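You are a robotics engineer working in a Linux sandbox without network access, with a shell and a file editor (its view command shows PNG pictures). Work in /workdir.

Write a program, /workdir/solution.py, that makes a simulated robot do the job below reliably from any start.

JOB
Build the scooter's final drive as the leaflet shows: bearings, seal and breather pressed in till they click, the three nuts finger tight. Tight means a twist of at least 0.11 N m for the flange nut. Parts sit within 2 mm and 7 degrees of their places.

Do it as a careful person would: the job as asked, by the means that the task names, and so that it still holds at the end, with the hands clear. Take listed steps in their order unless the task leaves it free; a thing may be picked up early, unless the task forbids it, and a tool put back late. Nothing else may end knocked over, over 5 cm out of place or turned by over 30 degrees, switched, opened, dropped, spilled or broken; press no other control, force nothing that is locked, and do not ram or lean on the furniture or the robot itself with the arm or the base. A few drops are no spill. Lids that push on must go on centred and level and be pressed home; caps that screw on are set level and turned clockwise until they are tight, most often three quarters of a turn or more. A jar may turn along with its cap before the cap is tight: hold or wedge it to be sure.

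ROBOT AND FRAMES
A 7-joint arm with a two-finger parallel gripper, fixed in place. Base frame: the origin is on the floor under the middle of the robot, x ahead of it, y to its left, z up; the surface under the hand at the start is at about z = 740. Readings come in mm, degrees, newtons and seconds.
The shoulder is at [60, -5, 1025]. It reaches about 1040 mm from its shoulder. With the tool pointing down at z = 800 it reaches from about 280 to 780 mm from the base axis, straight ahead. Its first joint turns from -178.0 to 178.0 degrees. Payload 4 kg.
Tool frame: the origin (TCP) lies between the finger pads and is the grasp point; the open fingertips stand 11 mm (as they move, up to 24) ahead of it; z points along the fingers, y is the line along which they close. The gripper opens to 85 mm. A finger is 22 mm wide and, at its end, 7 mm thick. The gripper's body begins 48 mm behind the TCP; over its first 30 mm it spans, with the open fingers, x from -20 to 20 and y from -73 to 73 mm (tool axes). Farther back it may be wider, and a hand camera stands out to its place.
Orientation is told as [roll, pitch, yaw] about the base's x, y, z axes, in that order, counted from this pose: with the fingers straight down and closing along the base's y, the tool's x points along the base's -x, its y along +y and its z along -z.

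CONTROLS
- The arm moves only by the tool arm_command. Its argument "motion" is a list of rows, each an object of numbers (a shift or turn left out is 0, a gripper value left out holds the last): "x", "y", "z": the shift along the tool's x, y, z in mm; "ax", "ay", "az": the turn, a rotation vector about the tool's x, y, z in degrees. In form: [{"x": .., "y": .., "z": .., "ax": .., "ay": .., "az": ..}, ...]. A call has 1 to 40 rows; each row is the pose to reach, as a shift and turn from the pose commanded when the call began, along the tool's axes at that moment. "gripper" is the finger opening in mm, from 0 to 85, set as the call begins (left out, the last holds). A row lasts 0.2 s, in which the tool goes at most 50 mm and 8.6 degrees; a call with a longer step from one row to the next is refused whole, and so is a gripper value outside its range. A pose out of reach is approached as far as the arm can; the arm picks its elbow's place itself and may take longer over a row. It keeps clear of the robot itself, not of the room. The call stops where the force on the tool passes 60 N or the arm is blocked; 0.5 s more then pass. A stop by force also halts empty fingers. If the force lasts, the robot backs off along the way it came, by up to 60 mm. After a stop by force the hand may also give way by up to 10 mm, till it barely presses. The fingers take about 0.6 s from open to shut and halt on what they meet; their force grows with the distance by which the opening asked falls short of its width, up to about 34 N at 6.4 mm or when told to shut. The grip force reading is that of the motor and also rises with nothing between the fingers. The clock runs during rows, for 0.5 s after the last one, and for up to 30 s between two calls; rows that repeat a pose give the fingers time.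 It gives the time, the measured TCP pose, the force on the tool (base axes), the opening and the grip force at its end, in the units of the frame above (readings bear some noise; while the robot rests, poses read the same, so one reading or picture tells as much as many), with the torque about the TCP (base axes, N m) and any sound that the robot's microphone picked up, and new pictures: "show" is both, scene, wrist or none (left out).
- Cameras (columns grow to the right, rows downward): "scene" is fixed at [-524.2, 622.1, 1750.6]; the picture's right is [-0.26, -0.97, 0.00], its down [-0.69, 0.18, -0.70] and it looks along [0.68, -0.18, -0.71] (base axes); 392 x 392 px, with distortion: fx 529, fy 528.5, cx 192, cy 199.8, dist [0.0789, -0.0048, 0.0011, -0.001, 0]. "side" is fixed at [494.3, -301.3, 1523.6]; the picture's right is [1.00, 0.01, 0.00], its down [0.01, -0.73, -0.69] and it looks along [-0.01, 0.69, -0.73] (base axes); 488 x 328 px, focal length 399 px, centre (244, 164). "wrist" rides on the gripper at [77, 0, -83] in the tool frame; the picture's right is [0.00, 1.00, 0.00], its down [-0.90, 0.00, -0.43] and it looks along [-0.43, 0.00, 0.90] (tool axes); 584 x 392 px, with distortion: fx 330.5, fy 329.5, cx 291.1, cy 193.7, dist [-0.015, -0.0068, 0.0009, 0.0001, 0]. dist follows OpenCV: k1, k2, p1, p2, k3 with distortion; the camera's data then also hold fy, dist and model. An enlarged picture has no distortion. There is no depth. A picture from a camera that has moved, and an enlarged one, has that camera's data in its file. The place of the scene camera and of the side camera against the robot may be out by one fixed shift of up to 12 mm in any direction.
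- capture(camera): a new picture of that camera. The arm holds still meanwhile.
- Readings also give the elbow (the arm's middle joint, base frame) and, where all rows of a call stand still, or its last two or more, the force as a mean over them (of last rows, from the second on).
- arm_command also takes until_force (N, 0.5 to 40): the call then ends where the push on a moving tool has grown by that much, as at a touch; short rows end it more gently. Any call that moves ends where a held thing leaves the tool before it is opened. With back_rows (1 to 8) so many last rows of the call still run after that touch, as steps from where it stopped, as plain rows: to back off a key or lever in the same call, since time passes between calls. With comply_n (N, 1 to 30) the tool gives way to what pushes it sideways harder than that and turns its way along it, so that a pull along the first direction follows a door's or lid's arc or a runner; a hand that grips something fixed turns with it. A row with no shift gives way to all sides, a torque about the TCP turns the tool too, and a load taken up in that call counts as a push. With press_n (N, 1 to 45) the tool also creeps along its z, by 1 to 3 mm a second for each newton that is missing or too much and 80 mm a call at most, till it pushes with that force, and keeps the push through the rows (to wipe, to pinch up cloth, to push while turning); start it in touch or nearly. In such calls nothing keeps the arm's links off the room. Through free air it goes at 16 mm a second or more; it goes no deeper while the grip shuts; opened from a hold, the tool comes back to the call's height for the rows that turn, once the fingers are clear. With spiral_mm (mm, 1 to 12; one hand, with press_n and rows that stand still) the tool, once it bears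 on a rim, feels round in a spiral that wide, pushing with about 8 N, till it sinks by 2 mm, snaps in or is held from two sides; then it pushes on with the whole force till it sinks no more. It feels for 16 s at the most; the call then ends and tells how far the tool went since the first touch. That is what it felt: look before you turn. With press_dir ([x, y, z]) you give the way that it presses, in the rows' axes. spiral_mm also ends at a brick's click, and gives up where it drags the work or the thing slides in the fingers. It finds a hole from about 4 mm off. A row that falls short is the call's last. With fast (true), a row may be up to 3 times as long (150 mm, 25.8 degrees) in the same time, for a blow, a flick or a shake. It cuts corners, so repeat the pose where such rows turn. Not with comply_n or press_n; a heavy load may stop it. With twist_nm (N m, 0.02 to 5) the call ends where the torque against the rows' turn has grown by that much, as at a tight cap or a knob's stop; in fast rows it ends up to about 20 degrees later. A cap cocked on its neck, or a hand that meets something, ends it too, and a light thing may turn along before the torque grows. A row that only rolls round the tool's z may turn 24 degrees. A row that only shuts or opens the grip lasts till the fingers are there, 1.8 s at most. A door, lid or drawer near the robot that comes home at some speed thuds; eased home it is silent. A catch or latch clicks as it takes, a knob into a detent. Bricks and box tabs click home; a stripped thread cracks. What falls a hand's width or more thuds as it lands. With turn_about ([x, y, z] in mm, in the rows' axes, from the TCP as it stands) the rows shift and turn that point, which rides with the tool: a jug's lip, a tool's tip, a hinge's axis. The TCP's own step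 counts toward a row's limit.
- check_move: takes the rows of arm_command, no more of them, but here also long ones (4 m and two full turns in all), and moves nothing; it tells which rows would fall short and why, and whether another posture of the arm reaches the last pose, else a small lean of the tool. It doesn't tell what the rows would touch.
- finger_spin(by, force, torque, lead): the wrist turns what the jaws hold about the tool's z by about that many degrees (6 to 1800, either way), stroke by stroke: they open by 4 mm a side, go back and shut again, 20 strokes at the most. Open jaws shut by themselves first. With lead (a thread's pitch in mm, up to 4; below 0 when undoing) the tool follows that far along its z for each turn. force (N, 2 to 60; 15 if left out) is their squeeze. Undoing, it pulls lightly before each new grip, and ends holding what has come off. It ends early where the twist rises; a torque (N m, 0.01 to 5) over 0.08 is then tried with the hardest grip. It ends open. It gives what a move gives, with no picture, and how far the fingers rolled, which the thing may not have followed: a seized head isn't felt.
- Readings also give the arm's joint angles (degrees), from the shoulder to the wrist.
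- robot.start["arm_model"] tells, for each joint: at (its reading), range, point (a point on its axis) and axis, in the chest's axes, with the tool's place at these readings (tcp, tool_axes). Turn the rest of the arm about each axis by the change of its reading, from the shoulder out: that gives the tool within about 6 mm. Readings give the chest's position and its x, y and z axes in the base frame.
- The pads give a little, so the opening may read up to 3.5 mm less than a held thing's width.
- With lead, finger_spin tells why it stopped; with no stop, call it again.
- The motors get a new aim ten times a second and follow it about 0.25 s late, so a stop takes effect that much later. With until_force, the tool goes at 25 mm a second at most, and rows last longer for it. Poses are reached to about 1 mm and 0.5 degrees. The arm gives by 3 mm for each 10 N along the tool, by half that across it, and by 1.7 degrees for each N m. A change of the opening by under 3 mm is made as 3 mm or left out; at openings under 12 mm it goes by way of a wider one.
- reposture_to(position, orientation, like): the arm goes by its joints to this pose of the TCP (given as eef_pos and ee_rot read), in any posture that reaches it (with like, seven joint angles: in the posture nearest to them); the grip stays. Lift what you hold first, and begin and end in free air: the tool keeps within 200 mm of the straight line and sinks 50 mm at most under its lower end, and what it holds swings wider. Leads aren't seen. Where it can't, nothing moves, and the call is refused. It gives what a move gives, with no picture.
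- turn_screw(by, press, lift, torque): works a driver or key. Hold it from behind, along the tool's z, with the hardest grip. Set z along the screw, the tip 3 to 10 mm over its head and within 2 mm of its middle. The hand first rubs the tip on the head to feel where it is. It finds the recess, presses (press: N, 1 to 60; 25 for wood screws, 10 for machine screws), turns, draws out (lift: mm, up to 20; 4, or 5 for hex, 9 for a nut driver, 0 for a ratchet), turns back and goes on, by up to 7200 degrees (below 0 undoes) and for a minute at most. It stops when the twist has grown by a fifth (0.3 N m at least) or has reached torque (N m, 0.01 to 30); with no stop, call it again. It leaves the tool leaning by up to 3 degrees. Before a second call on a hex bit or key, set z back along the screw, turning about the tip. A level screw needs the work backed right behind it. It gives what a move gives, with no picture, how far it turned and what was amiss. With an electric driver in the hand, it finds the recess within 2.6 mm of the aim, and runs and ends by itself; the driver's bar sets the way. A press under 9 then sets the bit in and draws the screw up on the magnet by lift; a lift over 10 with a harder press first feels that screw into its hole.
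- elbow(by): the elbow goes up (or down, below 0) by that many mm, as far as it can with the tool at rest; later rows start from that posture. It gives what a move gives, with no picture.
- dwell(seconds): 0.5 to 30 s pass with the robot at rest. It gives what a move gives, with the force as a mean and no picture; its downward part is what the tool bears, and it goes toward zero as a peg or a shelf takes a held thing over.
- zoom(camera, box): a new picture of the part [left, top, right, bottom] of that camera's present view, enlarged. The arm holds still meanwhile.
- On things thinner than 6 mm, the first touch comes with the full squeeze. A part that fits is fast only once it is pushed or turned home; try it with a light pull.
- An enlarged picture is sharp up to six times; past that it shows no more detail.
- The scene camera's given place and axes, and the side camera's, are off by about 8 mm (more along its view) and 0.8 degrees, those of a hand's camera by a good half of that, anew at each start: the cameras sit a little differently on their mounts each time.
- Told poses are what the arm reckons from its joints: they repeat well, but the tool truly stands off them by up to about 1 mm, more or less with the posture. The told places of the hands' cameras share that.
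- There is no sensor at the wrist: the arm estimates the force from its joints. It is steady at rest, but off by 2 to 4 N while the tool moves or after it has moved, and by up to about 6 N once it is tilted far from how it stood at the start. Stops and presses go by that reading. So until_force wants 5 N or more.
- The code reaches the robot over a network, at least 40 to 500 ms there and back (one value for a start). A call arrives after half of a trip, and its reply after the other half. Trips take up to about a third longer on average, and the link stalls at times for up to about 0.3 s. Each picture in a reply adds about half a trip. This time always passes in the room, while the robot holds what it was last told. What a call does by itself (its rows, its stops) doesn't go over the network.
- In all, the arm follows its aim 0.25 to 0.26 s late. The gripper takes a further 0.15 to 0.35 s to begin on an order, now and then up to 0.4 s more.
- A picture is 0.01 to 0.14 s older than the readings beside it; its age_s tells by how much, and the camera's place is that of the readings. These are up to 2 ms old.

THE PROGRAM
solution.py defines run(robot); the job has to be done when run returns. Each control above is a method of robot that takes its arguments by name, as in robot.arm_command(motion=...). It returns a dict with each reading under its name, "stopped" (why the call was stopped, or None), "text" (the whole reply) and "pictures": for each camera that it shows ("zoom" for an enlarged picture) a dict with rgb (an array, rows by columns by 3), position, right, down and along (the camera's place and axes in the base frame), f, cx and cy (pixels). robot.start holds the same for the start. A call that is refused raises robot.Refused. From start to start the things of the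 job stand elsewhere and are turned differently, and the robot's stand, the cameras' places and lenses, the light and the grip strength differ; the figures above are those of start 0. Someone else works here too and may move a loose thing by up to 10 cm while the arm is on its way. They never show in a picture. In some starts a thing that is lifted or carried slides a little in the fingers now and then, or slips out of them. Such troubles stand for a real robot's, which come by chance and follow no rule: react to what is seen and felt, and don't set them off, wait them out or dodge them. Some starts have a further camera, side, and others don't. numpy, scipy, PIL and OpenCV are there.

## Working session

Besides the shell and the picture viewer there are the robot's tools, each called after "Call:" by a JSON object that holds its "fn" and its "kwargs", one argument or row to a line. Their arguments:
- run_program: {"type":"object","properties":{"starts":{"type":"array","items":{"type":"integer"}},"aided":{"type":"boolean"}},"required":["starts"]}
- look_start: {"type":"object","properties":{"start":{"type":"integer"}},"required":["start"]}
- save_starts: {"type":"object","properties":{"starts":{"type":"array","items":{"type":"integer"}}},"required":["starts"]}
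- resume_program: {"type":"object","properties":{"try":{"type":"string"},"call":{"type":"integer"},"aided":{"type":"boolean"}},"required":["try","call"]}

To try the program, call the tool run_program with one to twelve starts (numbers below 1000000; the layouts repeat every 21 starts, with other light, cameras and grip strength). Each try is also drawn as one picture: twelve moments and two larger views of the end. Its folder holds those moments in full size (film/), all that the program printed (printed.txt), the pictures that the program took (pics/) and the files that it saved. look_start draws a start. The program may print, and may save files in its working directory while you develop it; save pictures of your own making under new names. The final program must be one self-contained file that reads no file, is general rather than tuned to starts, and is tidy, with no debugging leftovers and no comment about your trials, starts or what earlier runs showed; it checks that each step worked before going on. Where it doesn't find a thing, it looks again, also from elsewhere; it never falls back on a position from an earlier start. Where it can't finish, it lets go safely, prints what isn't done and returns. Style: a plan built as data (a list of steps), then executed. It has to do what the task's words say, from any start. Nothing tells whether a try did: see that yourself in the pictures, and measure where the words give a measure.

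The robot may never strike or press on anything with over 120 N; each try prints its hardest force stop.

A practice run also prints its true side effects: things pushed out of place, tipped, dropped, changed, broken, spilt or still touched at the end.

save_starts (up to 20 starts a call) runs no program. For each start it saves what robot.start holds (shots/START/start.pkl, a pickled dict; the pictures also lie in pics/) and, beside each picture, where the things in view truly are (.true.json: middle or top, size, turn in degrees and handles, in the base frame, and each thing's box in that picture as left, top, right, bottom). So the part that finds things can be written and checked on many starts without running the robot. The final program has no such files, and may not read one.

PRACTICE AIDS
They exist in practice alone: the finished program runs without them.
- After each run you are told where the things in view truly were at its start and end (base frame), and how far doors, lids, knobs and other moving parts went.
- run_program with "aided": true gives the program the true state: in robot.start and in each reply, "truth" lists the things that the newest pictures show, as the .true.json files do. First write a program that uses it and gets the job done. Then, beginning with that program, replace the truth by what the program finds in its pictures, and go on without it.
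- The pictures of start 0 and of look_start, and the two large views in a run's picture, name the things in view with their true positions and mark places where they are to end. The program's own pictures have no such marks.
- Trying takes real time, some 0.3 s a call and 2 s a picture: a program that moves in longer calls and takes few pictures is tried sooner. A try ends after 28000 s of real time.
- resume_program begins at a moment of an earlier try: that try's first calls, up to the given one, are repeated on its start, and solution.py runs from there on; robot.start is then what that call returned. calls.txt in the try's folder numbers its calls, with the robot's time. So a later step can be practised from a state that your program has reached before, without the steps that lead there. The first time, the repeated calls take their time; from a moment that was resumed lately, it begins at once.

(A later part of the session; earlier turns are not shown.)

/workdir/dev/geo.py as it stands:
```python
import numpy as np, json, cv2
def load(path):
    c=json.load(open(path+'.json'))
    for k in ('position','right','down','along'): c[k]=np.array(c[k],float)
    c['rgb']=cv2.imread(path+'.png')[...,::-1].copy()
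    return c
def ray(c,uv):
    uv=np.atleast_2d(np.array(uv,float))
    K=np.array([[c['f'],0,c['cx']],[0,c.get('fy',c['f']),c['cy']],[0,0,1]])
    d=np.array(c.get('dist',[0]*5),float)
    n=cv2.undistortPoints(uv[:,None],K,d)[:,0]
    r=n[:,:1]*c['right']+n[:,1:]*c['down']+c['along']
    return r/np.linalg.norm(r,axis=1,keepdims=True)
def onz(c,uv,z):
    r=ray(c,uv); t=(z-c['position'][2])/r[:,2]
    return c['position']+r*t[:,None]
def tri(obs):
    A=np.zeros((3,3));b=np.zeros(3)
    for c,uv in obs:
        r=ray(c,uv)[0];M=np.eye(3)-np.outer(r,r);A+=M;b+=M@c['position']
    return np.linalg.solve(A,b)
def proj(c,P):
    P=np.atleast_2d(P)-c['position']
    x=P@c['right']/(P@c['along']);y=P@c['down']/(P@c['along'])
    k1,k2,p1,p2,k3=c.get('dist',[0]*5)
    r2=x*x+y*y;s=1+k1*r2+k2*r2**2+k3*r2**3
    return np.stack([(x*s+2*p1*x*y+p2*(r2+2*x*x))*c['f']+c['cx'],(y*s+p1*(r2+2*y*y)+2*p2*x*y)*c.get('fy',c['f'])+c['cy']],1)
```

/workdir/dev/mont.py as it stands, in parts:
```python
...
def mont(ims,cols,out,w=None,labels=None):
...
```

View /workdir/pics/t.png

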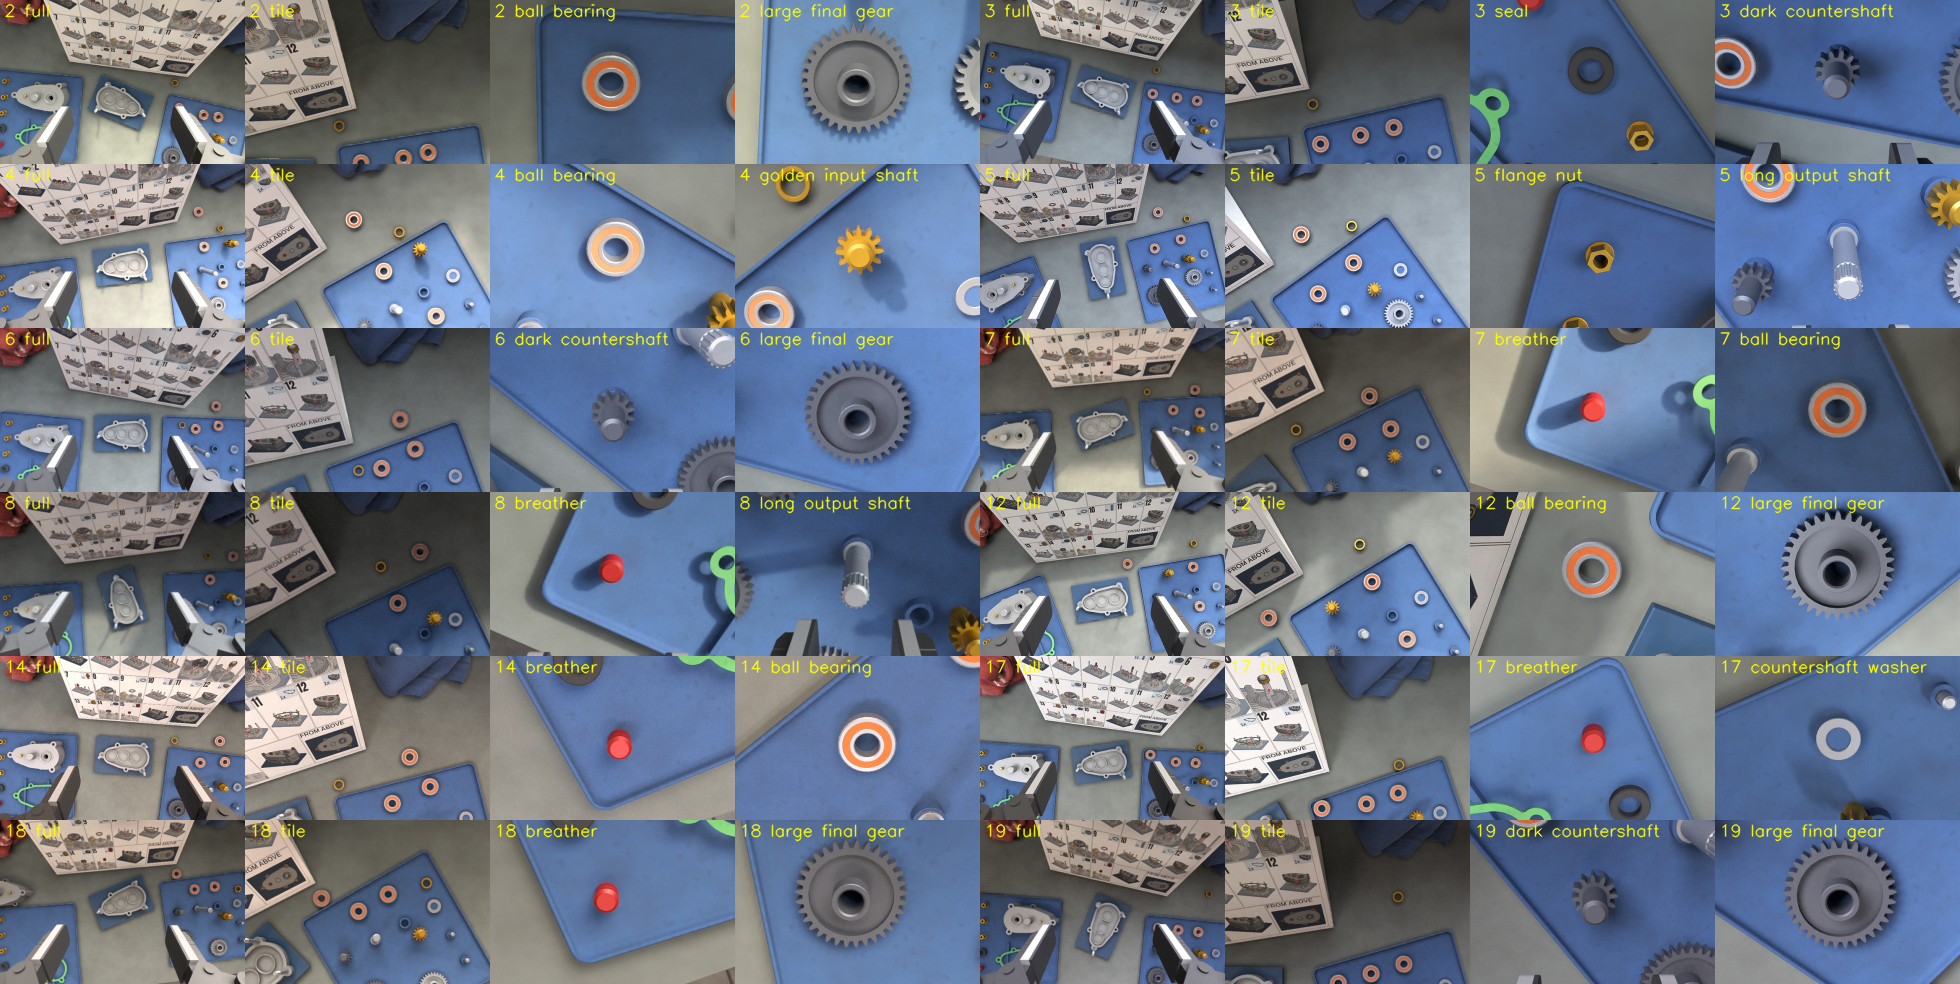

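```bash
cd /workdir; ls; ls dev; cat dev/base.py; cat dev/efit.py
```

```text
dev
pics
runs
shots
solution.py
start0
ba0.py
ba1.pkl
ba1.py
ba2.py
ba3.py
base.py
cal0.npy
dist.py
efit.py
exp1.py
exp2.py
exp3.py
geo.py
m2.py
mont.py
side.py
import numpy as np, json, pickle, cv2, time
from scipy.spatial.transform import Rotation as Rot
R0=np.diag([-1.,1.,-1.])
def rot_of(r): return Rot.from_euler('xyz',r,degrees=True).as_matrix()@R0
def rpy_of(R): return Rot.from_matrix(R@R0.T).as_euler('xyz',degrees=True)
def Rz(a): return Rot.from_euler('z',a,degrees=True).as_matrix()
def Ry(a): return Rot.from_euler('y',a,degrees=True).as_matrix()
def down(yaw,pitch=0): return Rz(yaw)@Ry(pitch)@R0
def azim(p): return np.degrees(np.arctan2(p[1],p[0]-60))
def wrap(a): return (a+180)%360-180
CAM=np.array([77.,0,-83]); LOOK=np.array([-0.4305,0,0.9026])
class Arm:
    def __init__(s,robot):
        s.r=robot; s.last=robot.start; s.sync(); s.n=0; s.log=[]
    def sync(s):
        s.p=np.array(s.last['eef_pos'],float); s.R=rot_of(s.last['ee_rot'])
        r=s.last['ee_rot']; s.pitch=r[1]
        guess=s.last['joint angles'][6]-180+azim(s.p)
        s.yaw=guess+wrap(r[2]-guess)
    @property
    def pos(s): return np.array(s.last['eef_pos'],float)
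    def go(s,p,yaw=None,pitch=None,step=45,ang=8,hold=0,**kw):
        p=np.array(p,float)
        if yaw is None: yaw=s.yaw
        else: yaw=azim(p)-180+wrap(yaw-azim(p)+180)
        pitch=s.pitch if pitch is None else pitch
        n=max(1,int(np.ceil(max(np.linalg.norm(p-s.p)/step,np.hypot(yaw-s.yaw,pitch-s.pitch)/ang))))
        W=[(s.p+(p-s.p)*t,s.yaw+(yaw-s.yaw)*t,s.pitch+(pitch-s.pitch)*t) for t in np.arange(1,n+1)/n]
        W+=[W[-1]]*hold
        while W:
            k=20 if len(W)>22 and n>20 else len(W)
            w,W=W[:k],W[k:]
            rows=[dict(zip(('x','y','z','ax','ay','az'),map(float,np.r_[s.R.T@(q-s.p),Rot.from_matrix(s.R.T@down(y,t)).as_rotvec(degrees=True)]))) for q,y,t in w]
            s.last=s.r.arm_command(motion=rows,**kw)
            s.p,s.yaw,s.pitch=w[-1]; s.R=down(s.yaw,s.pitch)
            err=np.linalg.norm(s.pos-s.p)
            if s.last['stopped'] or err>3:
                print('STOP',s.last['stopped'],'err',err,s.last['text']); s.sync(); break
        return s.last
    def look(s,target,dist,yaw,pitch):
        R=down(yaw,pitch)
        p=np.array(target,float)-R@(CAM+LOOK*dist)
        r=s.go(p,yaw,pitch,hold=1)
        print('look',np.round(p,1),round(yaw),pitch,'->',r['eef_pos'],r['ee_rot'],r['joint angles'],r['contact_force'])
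        return r
    def zoom(s,P,half,tag=''):
        R=rot_of(s.last['ee_rot']); q=R.T@(np.array(P)-s.pos)-CAM
        z=q@LOOK; u=291.1+330.5*q[1]/z; v=193.7+329.5*(q@np.array([-0.9026,0,-0.4305]))/z
        h=330*half/z
        box=[u-h*1.49,v-h,u+h*1.49,v+h]
        box=[int(round(np.clip(b,0,m))) for b,m in zip(box,(584,392,584,392))]
        return s.zbox(box,tag)
    def zbox(s,box,tag=''):
        r=s.r.zoom(camera='wrist',box=box); s.n+=1
        pic=r['pictures']['zoom']; pic['eef']=s.last['eef_pos']; pic['rot']=s.last['ee_rot']; pic['tag']=tag; pic['box']=box; pic['joints']=s.last['joint angles']; pic['truth']=r.get('truth'); pic['opening']=s.last['opening']; pic['cmd']=(s.p.copy(),s.yaw,s.pitch)
        s.log.append(pic); return pic
    def save(s): pickle.dump(s.log,open('log.pkl','wb'))
import sys;sys.path.insert(0,'dev')
from base import *
from geo import *
from scipy.optimize import least_squares
from scipy.ndimage import map_coordinates
np.set_printoptions(precision=2,suppress=True,linewidth=160)
def corr(c,h):
    A=np.stack([c['right'],c['down'],c['along']],1); d=dict(c)
    d['position']=c['position']+A@h[:3]; A=A@Rot.from_rotvec(h[3:],degrees=True).as_matrix()
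    d['right'],d['down'],d['along']=A.T; return d
def circ(x,y,z,r,n=48,a0=0,a1=360):
    t=np.radians(a0+(a1-a0)*(np.arange(n)+.5)/n)
    return np.stack([x+r*np.cos(t),y+r*np.sin(t),z+0*t],1),np.stack([-np.sin(t),np.cos(t),0*t],1)
def line(a,b,n=20):
    a=np.array(a,float);b=np.array(b,float);t=(np.arange(n)+.5)[:,None]/n
    return a+(b-a)*t,np.tile((b-a)/np.linalg.norm(b-a),(n,1))
def cat(L): return np.vstack([l[0] for l in L]),np.vstack([l[1] for l in L])
def place(PT,x,y,yaw,z=0):
    R=Rz(yaw);return PT[0]@R.T+[x,y,z],PT[1]@R.T
def search(c,P,T,mm):
    if 'img' not in c: raise
    uv=proj(c,P);d=proj(c,P+T*.1)-uv;d/=np.linalg.norm(d,axis=1,keepdims=True);n=np.stack([d[:,1],-d[:,0]],1)
    sc=c['f']/np.median((P-c['position'])@c['along'])
    k=max(2.,mm*sc);s=np.arange(-k-1,k+1.01,.5)
    Q=uv[:,None]+n[:,None]*s[None,:,None]
    H,W=c['img'].shape[:2]
    ok=(Q[...,0].min(1)>2)&(Q[...,0].max(1)<W-3)&(Q[...,1].min(1)>2)&(Q[...,1].max(1)<H-3)
    pr=0
    for o in(-1,0,1):
        q=(Q+d[:,None]*o).astype(np.float32)
        pr=pr+cv2.remap(c['img'],q[...,0],q[...,1],cv2.INTER_LINEAR)/3
    g=np.linalg.norm(pr[:,2:]-pr[:,:-2],axis=2);s=s[1:-1]
    pk=np.zeros_like(g,bool);pk[:,1:-1]=(g[:,1:-1]>=g[:,2:])&(g[:,1:-1]>=g[:,:-2])
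    sc_=np.where(pk,np.minimum(g,25)*np.exp(-.5*(s/k)**2*2),0);j=sc_.argmax(1).clip(1,len(s)-2);i=np.arange(len(j))
    a,b,e=g[i,j-1],g[i,j],g[i,j+1];off=s[j]+.5*.5*(a-e)/np.minimum(a-2*b+e,-1e-6)
    ok&=(sc_[i,j]>0)&(b>5)
    return uv+n*off[:,None],n,ok,sc
def fit(views,x0,model,cam,prior=None,ranges=(3,2,1.2,.8,.5,.4),verbose=True):
    for c in views:
        if 'img' not in c: c['img']=cv2.GaussianBlur(c['rgb'].astype(np.float32),(0,0),.7)
    x=np.array(x0,float)
    for mm in ranges:
        M=[]
        for i,c in enumerate(views):
            cc=cam(x,i);P,T=model(x,cc);M.append(search(cc,P,T,mm))
        def res(x):
            r=[]
            for i,(q,n,ok,sc) in enumerate(M):
                cc=cam(x,i);P,T=model(x,cc);r.append((((proj(cc,P)-q)*n).sum(1)/sc)[ok])
            return np.concatenate(r)
        full=lambda x: np.r_[res(x),prior(x)] if prior else res(x)
        r=full(x);nr=len(res(x))
        J=np.stack([(full(x+1e-3*e)-r)/1e-3 for e in np.eye(len(x))],1)
        dx=np.zeros(len(x))
        for it in range(8):
            e=r+J@dx;w=1/(1+(e/max(mm/5,.08))**2);w[nr:]=1
            dx=np.linalg.solve(J.T@(J*w[:,None])+1e-4*np.eye(len(x)),-J.T@(w*r))
        x=x+dx
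    if verbose: print('median abs',np.median(np.abs(e[:nr])),nr)
    return x
def draw(c,P,scale=1,col=(255,0,0)):
    im=cv2.resize(c['rgb'],None,fx=scale,fy=scale,interpolation=cv2.INTER_CUBIC)
    for u,v in (proj(c,P)+.5)*scale-.5:
        if abs(u)<5000 and abs(v)<5000: cv2.circle(im,(int(round(u*16)),int(round(v*16))),12,col,-1,cv2.LINE_AA,4)
    return im
def hull(cs,z,n=160):
    # outline of the hull of circles (x,r) on the x axis
    out=[];ang=[180]
    for (x0,r0),(x1,r1) in zip(cs,cs[1:]): ang.append(np.degrees(np.arccos((r0-r1)/(x1-x0))))
    ang.append(0)
    for sg in(1,-1):
        for i,(x,r) in enumerate(cs):
            out.append(circ(x,0,z,r,(14,2,20)[i],sg*ang[i],sg*ang[i+1]))
            if i+1<len(cs):
                a=np.radians(sg*ang[i+1]);u=np.array([np.cos(a),np.sin(a),0])
                out.append(line(np.array([x,0,z])+r*u,np.array([cs[i+1][0],0,z])+cs[i+1][1]*u,14))
    return cat(out)

def casemodel(g=None):
    G=dict(x1=-42,x2=-2,x3=42,zs=763.3,ri=17.7,ro=20,zr=768,ax=-24,ay=37,bx=10,by=-43,rd=4.25,rl=8.5,t1=-74,t2=64,ty=41,rt=3,rs=10,zp=751.5,R1=28,R2=40.5,R3=44,w=6,zt=826)
    G.update(g or {});g=G
    o=[]
    for x in(g['x1'],g['x2'],g['x3']): o+=[circ(x,0,g['zs'],g['ri']),circ(x,0,g['zs'],g['ro'])]
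    o+=[circ(g['ax'],g['ay'],g['zr'],g['rd'],24),circ(g['bx'],g['by'],g['zr'],g['rd'],24),circ(g['ax'],g['ay'],g['zr'],g['rl'],16,30,190),circ(g['bx'],g['by'],g['zr'],g['rl'],16,185,345)]
    for x,y,a in((g['t1'],0,180),(g['t2'],g['ty'],60),(g['t2'],-g['ty'],-60)): o+=[circ(x,y,g['zt'],g['rt'],24),circ(x,y,g['zr'],g['rs'],20,a-85,a+85)]
    for w in(0,g['w']): o.append(hull([(g['x1'],g['R1']-w),(g['x2'],g['R2']-w),(g['x3'],g['R3']-w)],g['zr']))
    C=[(-100,65),(100,65),(100,-65),(-100,-65)]
    for i in range(4): o.append(line((*C[i],g['zp']),(*C[i-1],g['zp']),16))
    return cat(o)
```

```bash
cd /workdir; cat dev/exp3.py; cat dev/geo.py; cat dev/mont.py; ls runs; ls runs/008_start2 | head; cat shots/0/pics/*wrist*.true.json | head -c 3000
```

```text
def run(robot):
    a=Arm(robot)
    try: main(robot,a)
    finally: a.save()
def pol(az,r,z): return np.array([60+r*np.cos(np.radians(az)),r*np.sin(np.radians(az)),z])
def station(a,az,r=587,z=1112):
    a.go(pol(az,r,z),az-180,25.5,hold=1)
    for y in (0,156): a.zbox([116,y,468,y+236],'tile')
def main(robot,a):
    T={}
    for t in robot.start['truth']: T.setdefault(t['name'],[]).append(np.array(t['centre']))
    c=T['gear case on its stand'][0]
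    az=azim(c)
    p=pol(az,480,1100)
    a.last=robot.reposture_to(position=p.tolist(),orientation=[0,25.5,float(wrap(az-180))],like=[float(az),0,0,95,0,60,0]); a.sync()
    station(a,az); a.zbox([0,0,584,392],'full')
    u=Rz(az)@np.array([1.,0,0]);v=Rz(az+90)@np.array([1.,0,0])
    a.look(c+[0,0,-15],270,az-180,25.5); a.zoom(c+[0,0,-10],85,'cal')
    for dy,off in ((-60,u*20),(-140,v*35),(-220,-v*35),(-300,-u*20)):
        a.go(np.r_[(c+off)[:2],900],az+dy,0,hold=1); a.zoom(c+[0,0,-10],85,'cal')
    a.go(pol(az,550,1050),az-180,15)
    for d in (44,22,-22,-44): station(a,az+d)
    seen={}
    for pic in a.log:
        for t in pic['truth']: seen[t['name'],tuple(t['centre'])]=t
    rng=np.random.default_rng(int(abs(c[0]*7+c[1])))
    L=[t for t in seen.values() if t['size'][0]<100]
    nut=max((t for t in L if 'nut' in t['name']),key=lambda t:(Rz(-t['yaw'])@t['centre'])[1])
    for k,n in ((3,'seal'),(4,'breather')): L.append(dict(name=n,size=[28],centre=np.array(nut['centre'])+Rz(nut['yaw'])@[0,-55*k,0]))
    L=[L[i] for i in rng.permutation(len(L))[:6]]; L.sort(key=lambda t:azim(t['centre']))
    for t in L:
        q=np.array(t['centre']);r=np.hypot(q[0]-60,q[1]);lean=np.degrees(np.arcsin(max(0,r-690)/310))
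        yaw=azim(q)-180+(rng.uniform(-100,100) if lean==0 else 0)
        a.go(np.r_[a.p[:2],max(a.p[2],930)])
        if r>705: q2=q-Rz(azim(q))@np.array([25,0,0])
        else: q2=q
        a.go(np.r_[q2[:2],890],yaw,lean,hold=1,gripper=float(min(85,t['size'][0]+10)))
        try: a.zoom(q,50,t['name'])
        except robot.Refused as e: print(e)
import numpy as np, json, cv2
def load(path):
    c=json.load(open(path+'.json'))
    for k in ('position','right','down','along'): c[k]=np.array(c[k],float)
    c['rgb']=cv2.imread(path+'.png')[...,::-1].copy()
    return c
def ray(c,uv):
    uv=np.atleast_2d(np.array(uv,float))
    K=np.array([[c['f'],0,c['cx']],[0,c.get('fy',c['f']),c['cy']],[0,0,1]])
    d=np.array(c.get('dist',[0]*5),float)
    n=cv2.undistortPoints(uv[:,None],K,d)[:,0]
    r=n[:,:1]*c['right']+n[:,1:]*c['down']+c['along']
    return r/np.linalg.norm(r,axis=1,keepdims=True)
def onz(c,uv,z):
    r=ray(c,uv); t=(z-c['position'][2])/r[:,2]
    return c['position']+r*t[:,None]
def tri(obs):
    A=np.zeros((3,3));b=np.zeros(3)
    for c,uv in obs:
        r=ray(c,uv)[0];M=np.eye(3)-np.outer(r,r);A+=M;b+=M@c['position']
    return np.linalg.solve(A,b)
def proj(c,P):
    P=np.atleast_2d(P)-c['position']
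    x=P@c['right']/(P@c['along']);y=P@c['down']/(P@c['along'])
    k1,k2,p1,p2,k3=c.get('dist',[0]*5)
    r2=x*x+y*y;s=1+k1*r2+k2*r2**2+k3*r2**3
    return np.stack([(x*s+2*p1*x*y+p2*(r2+2*x*x))*c['f']+c['cx'],(y*s+p1*(r2+2*y*y)+2*p2*x*y)*c.get('fy',c['f'])+c['cy']],1)
import pickle,sys,cv2,numpy as np
def mont(ims,cols,out,w=None,labels=None):
    H=max(i.shape[0] for i in ims);W=max(i.shape[1] for i in ims)
    o=[]
    for k,i in enumerate(ims):
        b=np.zeros((H,W,3),np.uint8);b[:i.shape[0],:i.shape[1]]=i
        if w: b=cv2.resize(b,(w,int(H*w/W)),interpolation=cv2.INTER_AREA if w<W else cv2.INTER_CUBIC)
        if labels: cv2.putText(b,str(labels[k]),(4,16),0,0.55,(255,255,0),1,cv2.LINE_AA)
        o.append(b)
    while len(o)%cols:o.append(o[0]*0)
    cv2.imwrite(out,np.vstack([np.hstack(o[r:r+cols]) for r in range(0,len(o),cols)])[...,::-1])
if __name__=='__main__':
    L=pickle.load(open(sys.argv[1],'rb'))
    idx=eval(sys.argv[2]); cols=int(sys.argv[3]); w=int(sys.argv[4]) if len(sys.argv)>4 else None
    mont([L[i]['rgb'] for i in idx],cols,'pics/t.png',w,[f"{i} {L[i].get('tag','')}" for i in idx])
003_start0
004_start0
005_start0
006_start0
007_start1
007_start15
007_start9
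008_start12
008_start14
008_start17
008_start18
008_start19
008_start2
008_start3
008_start4
008_start5
008_start6
008_start7
008_start8
calls.txt
film
film.png
log.pkl
pics
printed.txt
solution.py
{"time_s": 0.0, "things": [{"name": "gear case on its stand", "centre": [498.0, 455.0, 783.0], "size": [200.0, 130.0, 86.0], "yaw": -42.0, "tilt": 0, "foot_top_z": [740.0, 826.0], "box": [409, 78, 593, 257]}, {"name": "dark countershaft", "centre": [605.0, 301.0, 770.0], "size": [28.0, 28.0, 50.0], "yaw": -45.0, "tilt": 0, "foot_top_z": [744.0, 795.0], "box": [365, 235, 387, 264]}, {"name": "long output shaft", "centre": [654.0, 251.0, 785.0], "size": [19.0, 19.0, 80.0], "yaw": -45.0, "tilt": 0, "foot_top_z": [744.0, 825.0], "box": [332, 265, 350, 307]}, {"name": "golden input shaft", "centre": [668.0, 210.0, 769.0], "size": [28.0, 28.0, 50.0], "yaw": -150.0, "tilt": 0, "foot_top_z": [744.0, 794.0], "box": [301, 269, 321, 299]}, {"name": "large final gear", "centre": [542.0, 219.0, 754.0], "size": [68.0, 68.0, 20.0], "yaw": -45.0, "tilt": 0, "foot_top_z": [744.0, 764.0], "box": [294, 177, 345, 224]}, {"name": "smaller counter gear", "centre": [587.0, 100.0, 752.0], "size": [60.0, 60.0, 16.0], "yaw": 132.0, "tilt": 0, "foot_top_z": [744.0, 760.0], "box": [213, 209, 256, 248]}, {"name": "bronze collar", "centre": [801.0, 238.0, 748.0], "size": [22.0, 22.0, 9.0], "yaw": -134.0, "tilt": 0, "foot_top_z": [744.0, 753.0], "box": [318, 331, 331, 343]}, {"name": "countershaft washer", "centre": [753.0, 152.0, 752.0], "size": [28.0, 28.0, 2.0], "yaw": -45.0, "tilt": 0, "foot_top_z": [751.0, 753.0], "box": [264, 311, 282, 324]}, {"name": "case dowel", "centre": [705.0, 104.0, 755.0], "size": [8.0, 8.0, 22.0], "yaw": -45.0, "tilt": 0, "foot_top_z": [744.0, 766.0], "box": [238, 292, 245, 302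]}, {"name": "case dowel", "centre": [663.0, 62.0, 755.0], "size": [8.0, 8.0, 22.0], "yaw": -45.0, "tilt": 0, "foot_top_z": [744.0, 766.0], "box": [208, 270, 215, 280]}, {"name": "green case gasket", "centre": [177.0, 551.0, 752.0], "size": [170.0, 102.0, 2.0], "yaw": -52.0, "tilt": 0, "foot_top_z": [751.0, 752.0]}, {"name": "gear case cover", "centre": [293.0, 641.0, 774.0], "size": [170.0, 102.0, 60.0], "yaw": -52.0, "tilt": 0, "foot_top_z": [744.0, 804.0]}, {"name": "ball bearing", "centre": [653.0, 349.0, 749.0], "size": [35.0, 35.0, 11.0], "yaw": -45.0, "tilt": 0, "foot_top_z": [744.0, 755.0], "box": [390, 256, 415, 279]}, {"name": "ball bearing", "centre": [681.0, 301.0, 749.0], "size": [35.0, 35.0, 11.0], "yaw": 168.0, "tilt": 0, "foot_top_z": [744.0, 755.0], "box": [357, 271, 380, 293]}, {"name": "ball bearing", "centre": [752.0, 250.0, 749.0], "size": [35.0, 35.0, 11.0], "yaw": -45.0, "tilt": 0, "foot_top_z": [744.0, 755.0], "box": [321, 306, 344, 326]}, {"name": "flange nut", "centre": [239.0, 772.0, 750.0], "size": [18.0, 18.0, 12.0], "yaw": -52.0, "tilt": 0, "foot_top_z": [744.0, 756.0]}]}
```

View /workdir/start0/pics/000_side.png

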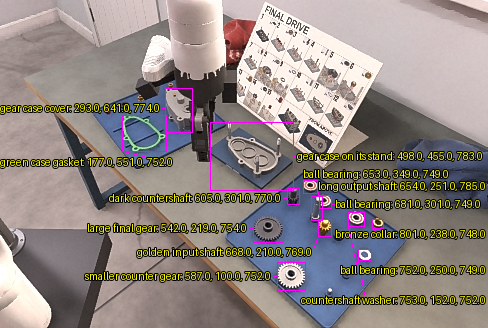

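```bash
cd /workdir; python3 dev/mont.py runs/008_start2/log.pkl "[2,0,1,3,4,8,9,10,11,12,13,14]" 3 520
```

```text
(no output)
```

View /workdir/pics/t.png

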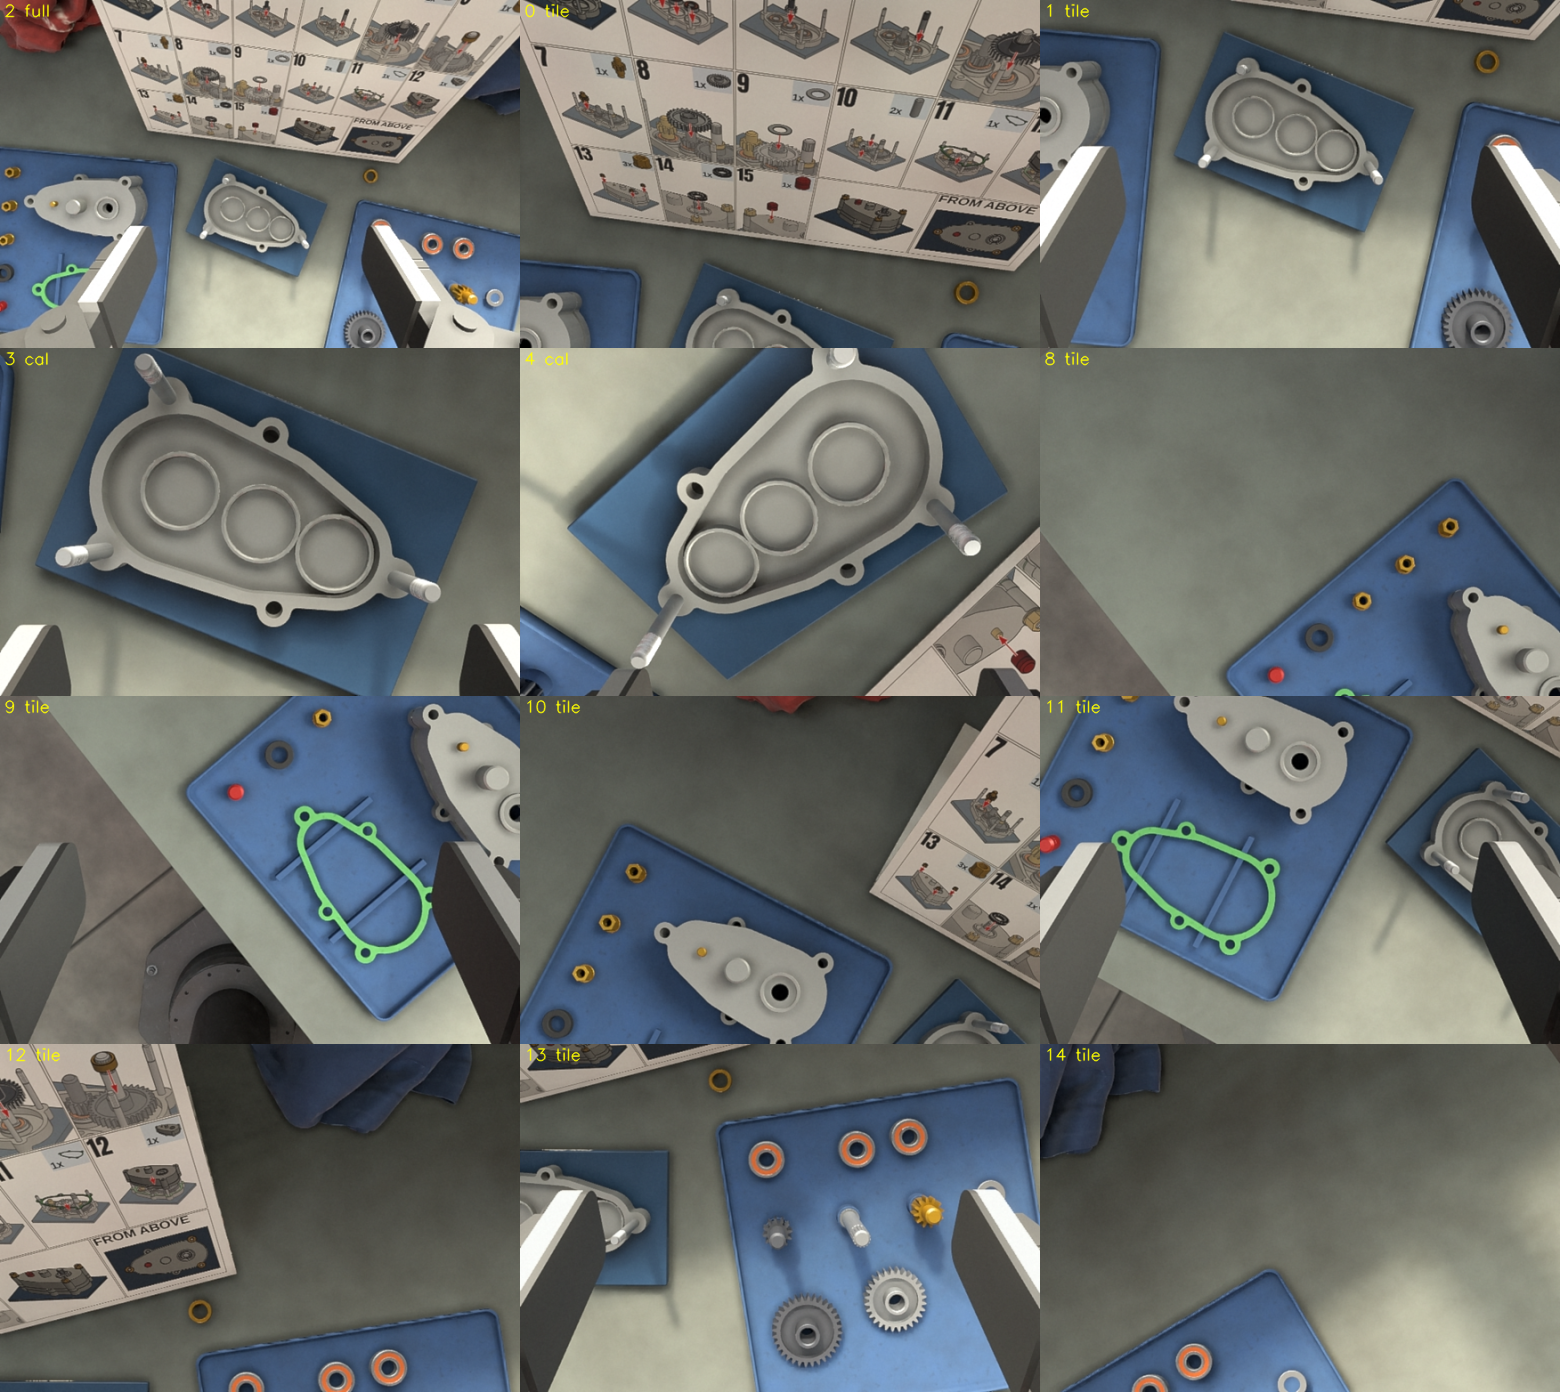

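```bash
cd /workdir; cat > dev/gal.py <<'E'
import sys,pickle,glob;sys.path.insert(0,'dev')
from mont import mont
seen={}
for f in sorted(glob.glob('runs/008_*/log.pkl')):
    for p in pickle.load(open(f,'rb'))[16:]:
        seen.setdefault(p['tag'],[]).append(p['rgb'][:, 96:488])
print({k:len(v) for k,v in seen.items()})
ims=[];lab=[]
for k,v in seen.items():
    for i in v[:2]: ims.append(i);lab.append(k)
mont(ims,6,'pics/t.png',290,lab)
E
python3 dev/gal.py
```

```text
{'smaller counter gear': 5, 'case dowel': 10, 'ball bearing': 19, 'large final gear': 7, 'flange nut': 3, 'breather': 5, 'countershaft washer': 6, 'bronze collar': 2, 'golden input shaft': 4, 'dark countershaft': 6, 'seal': 3, 'long output shaft': 2}
```

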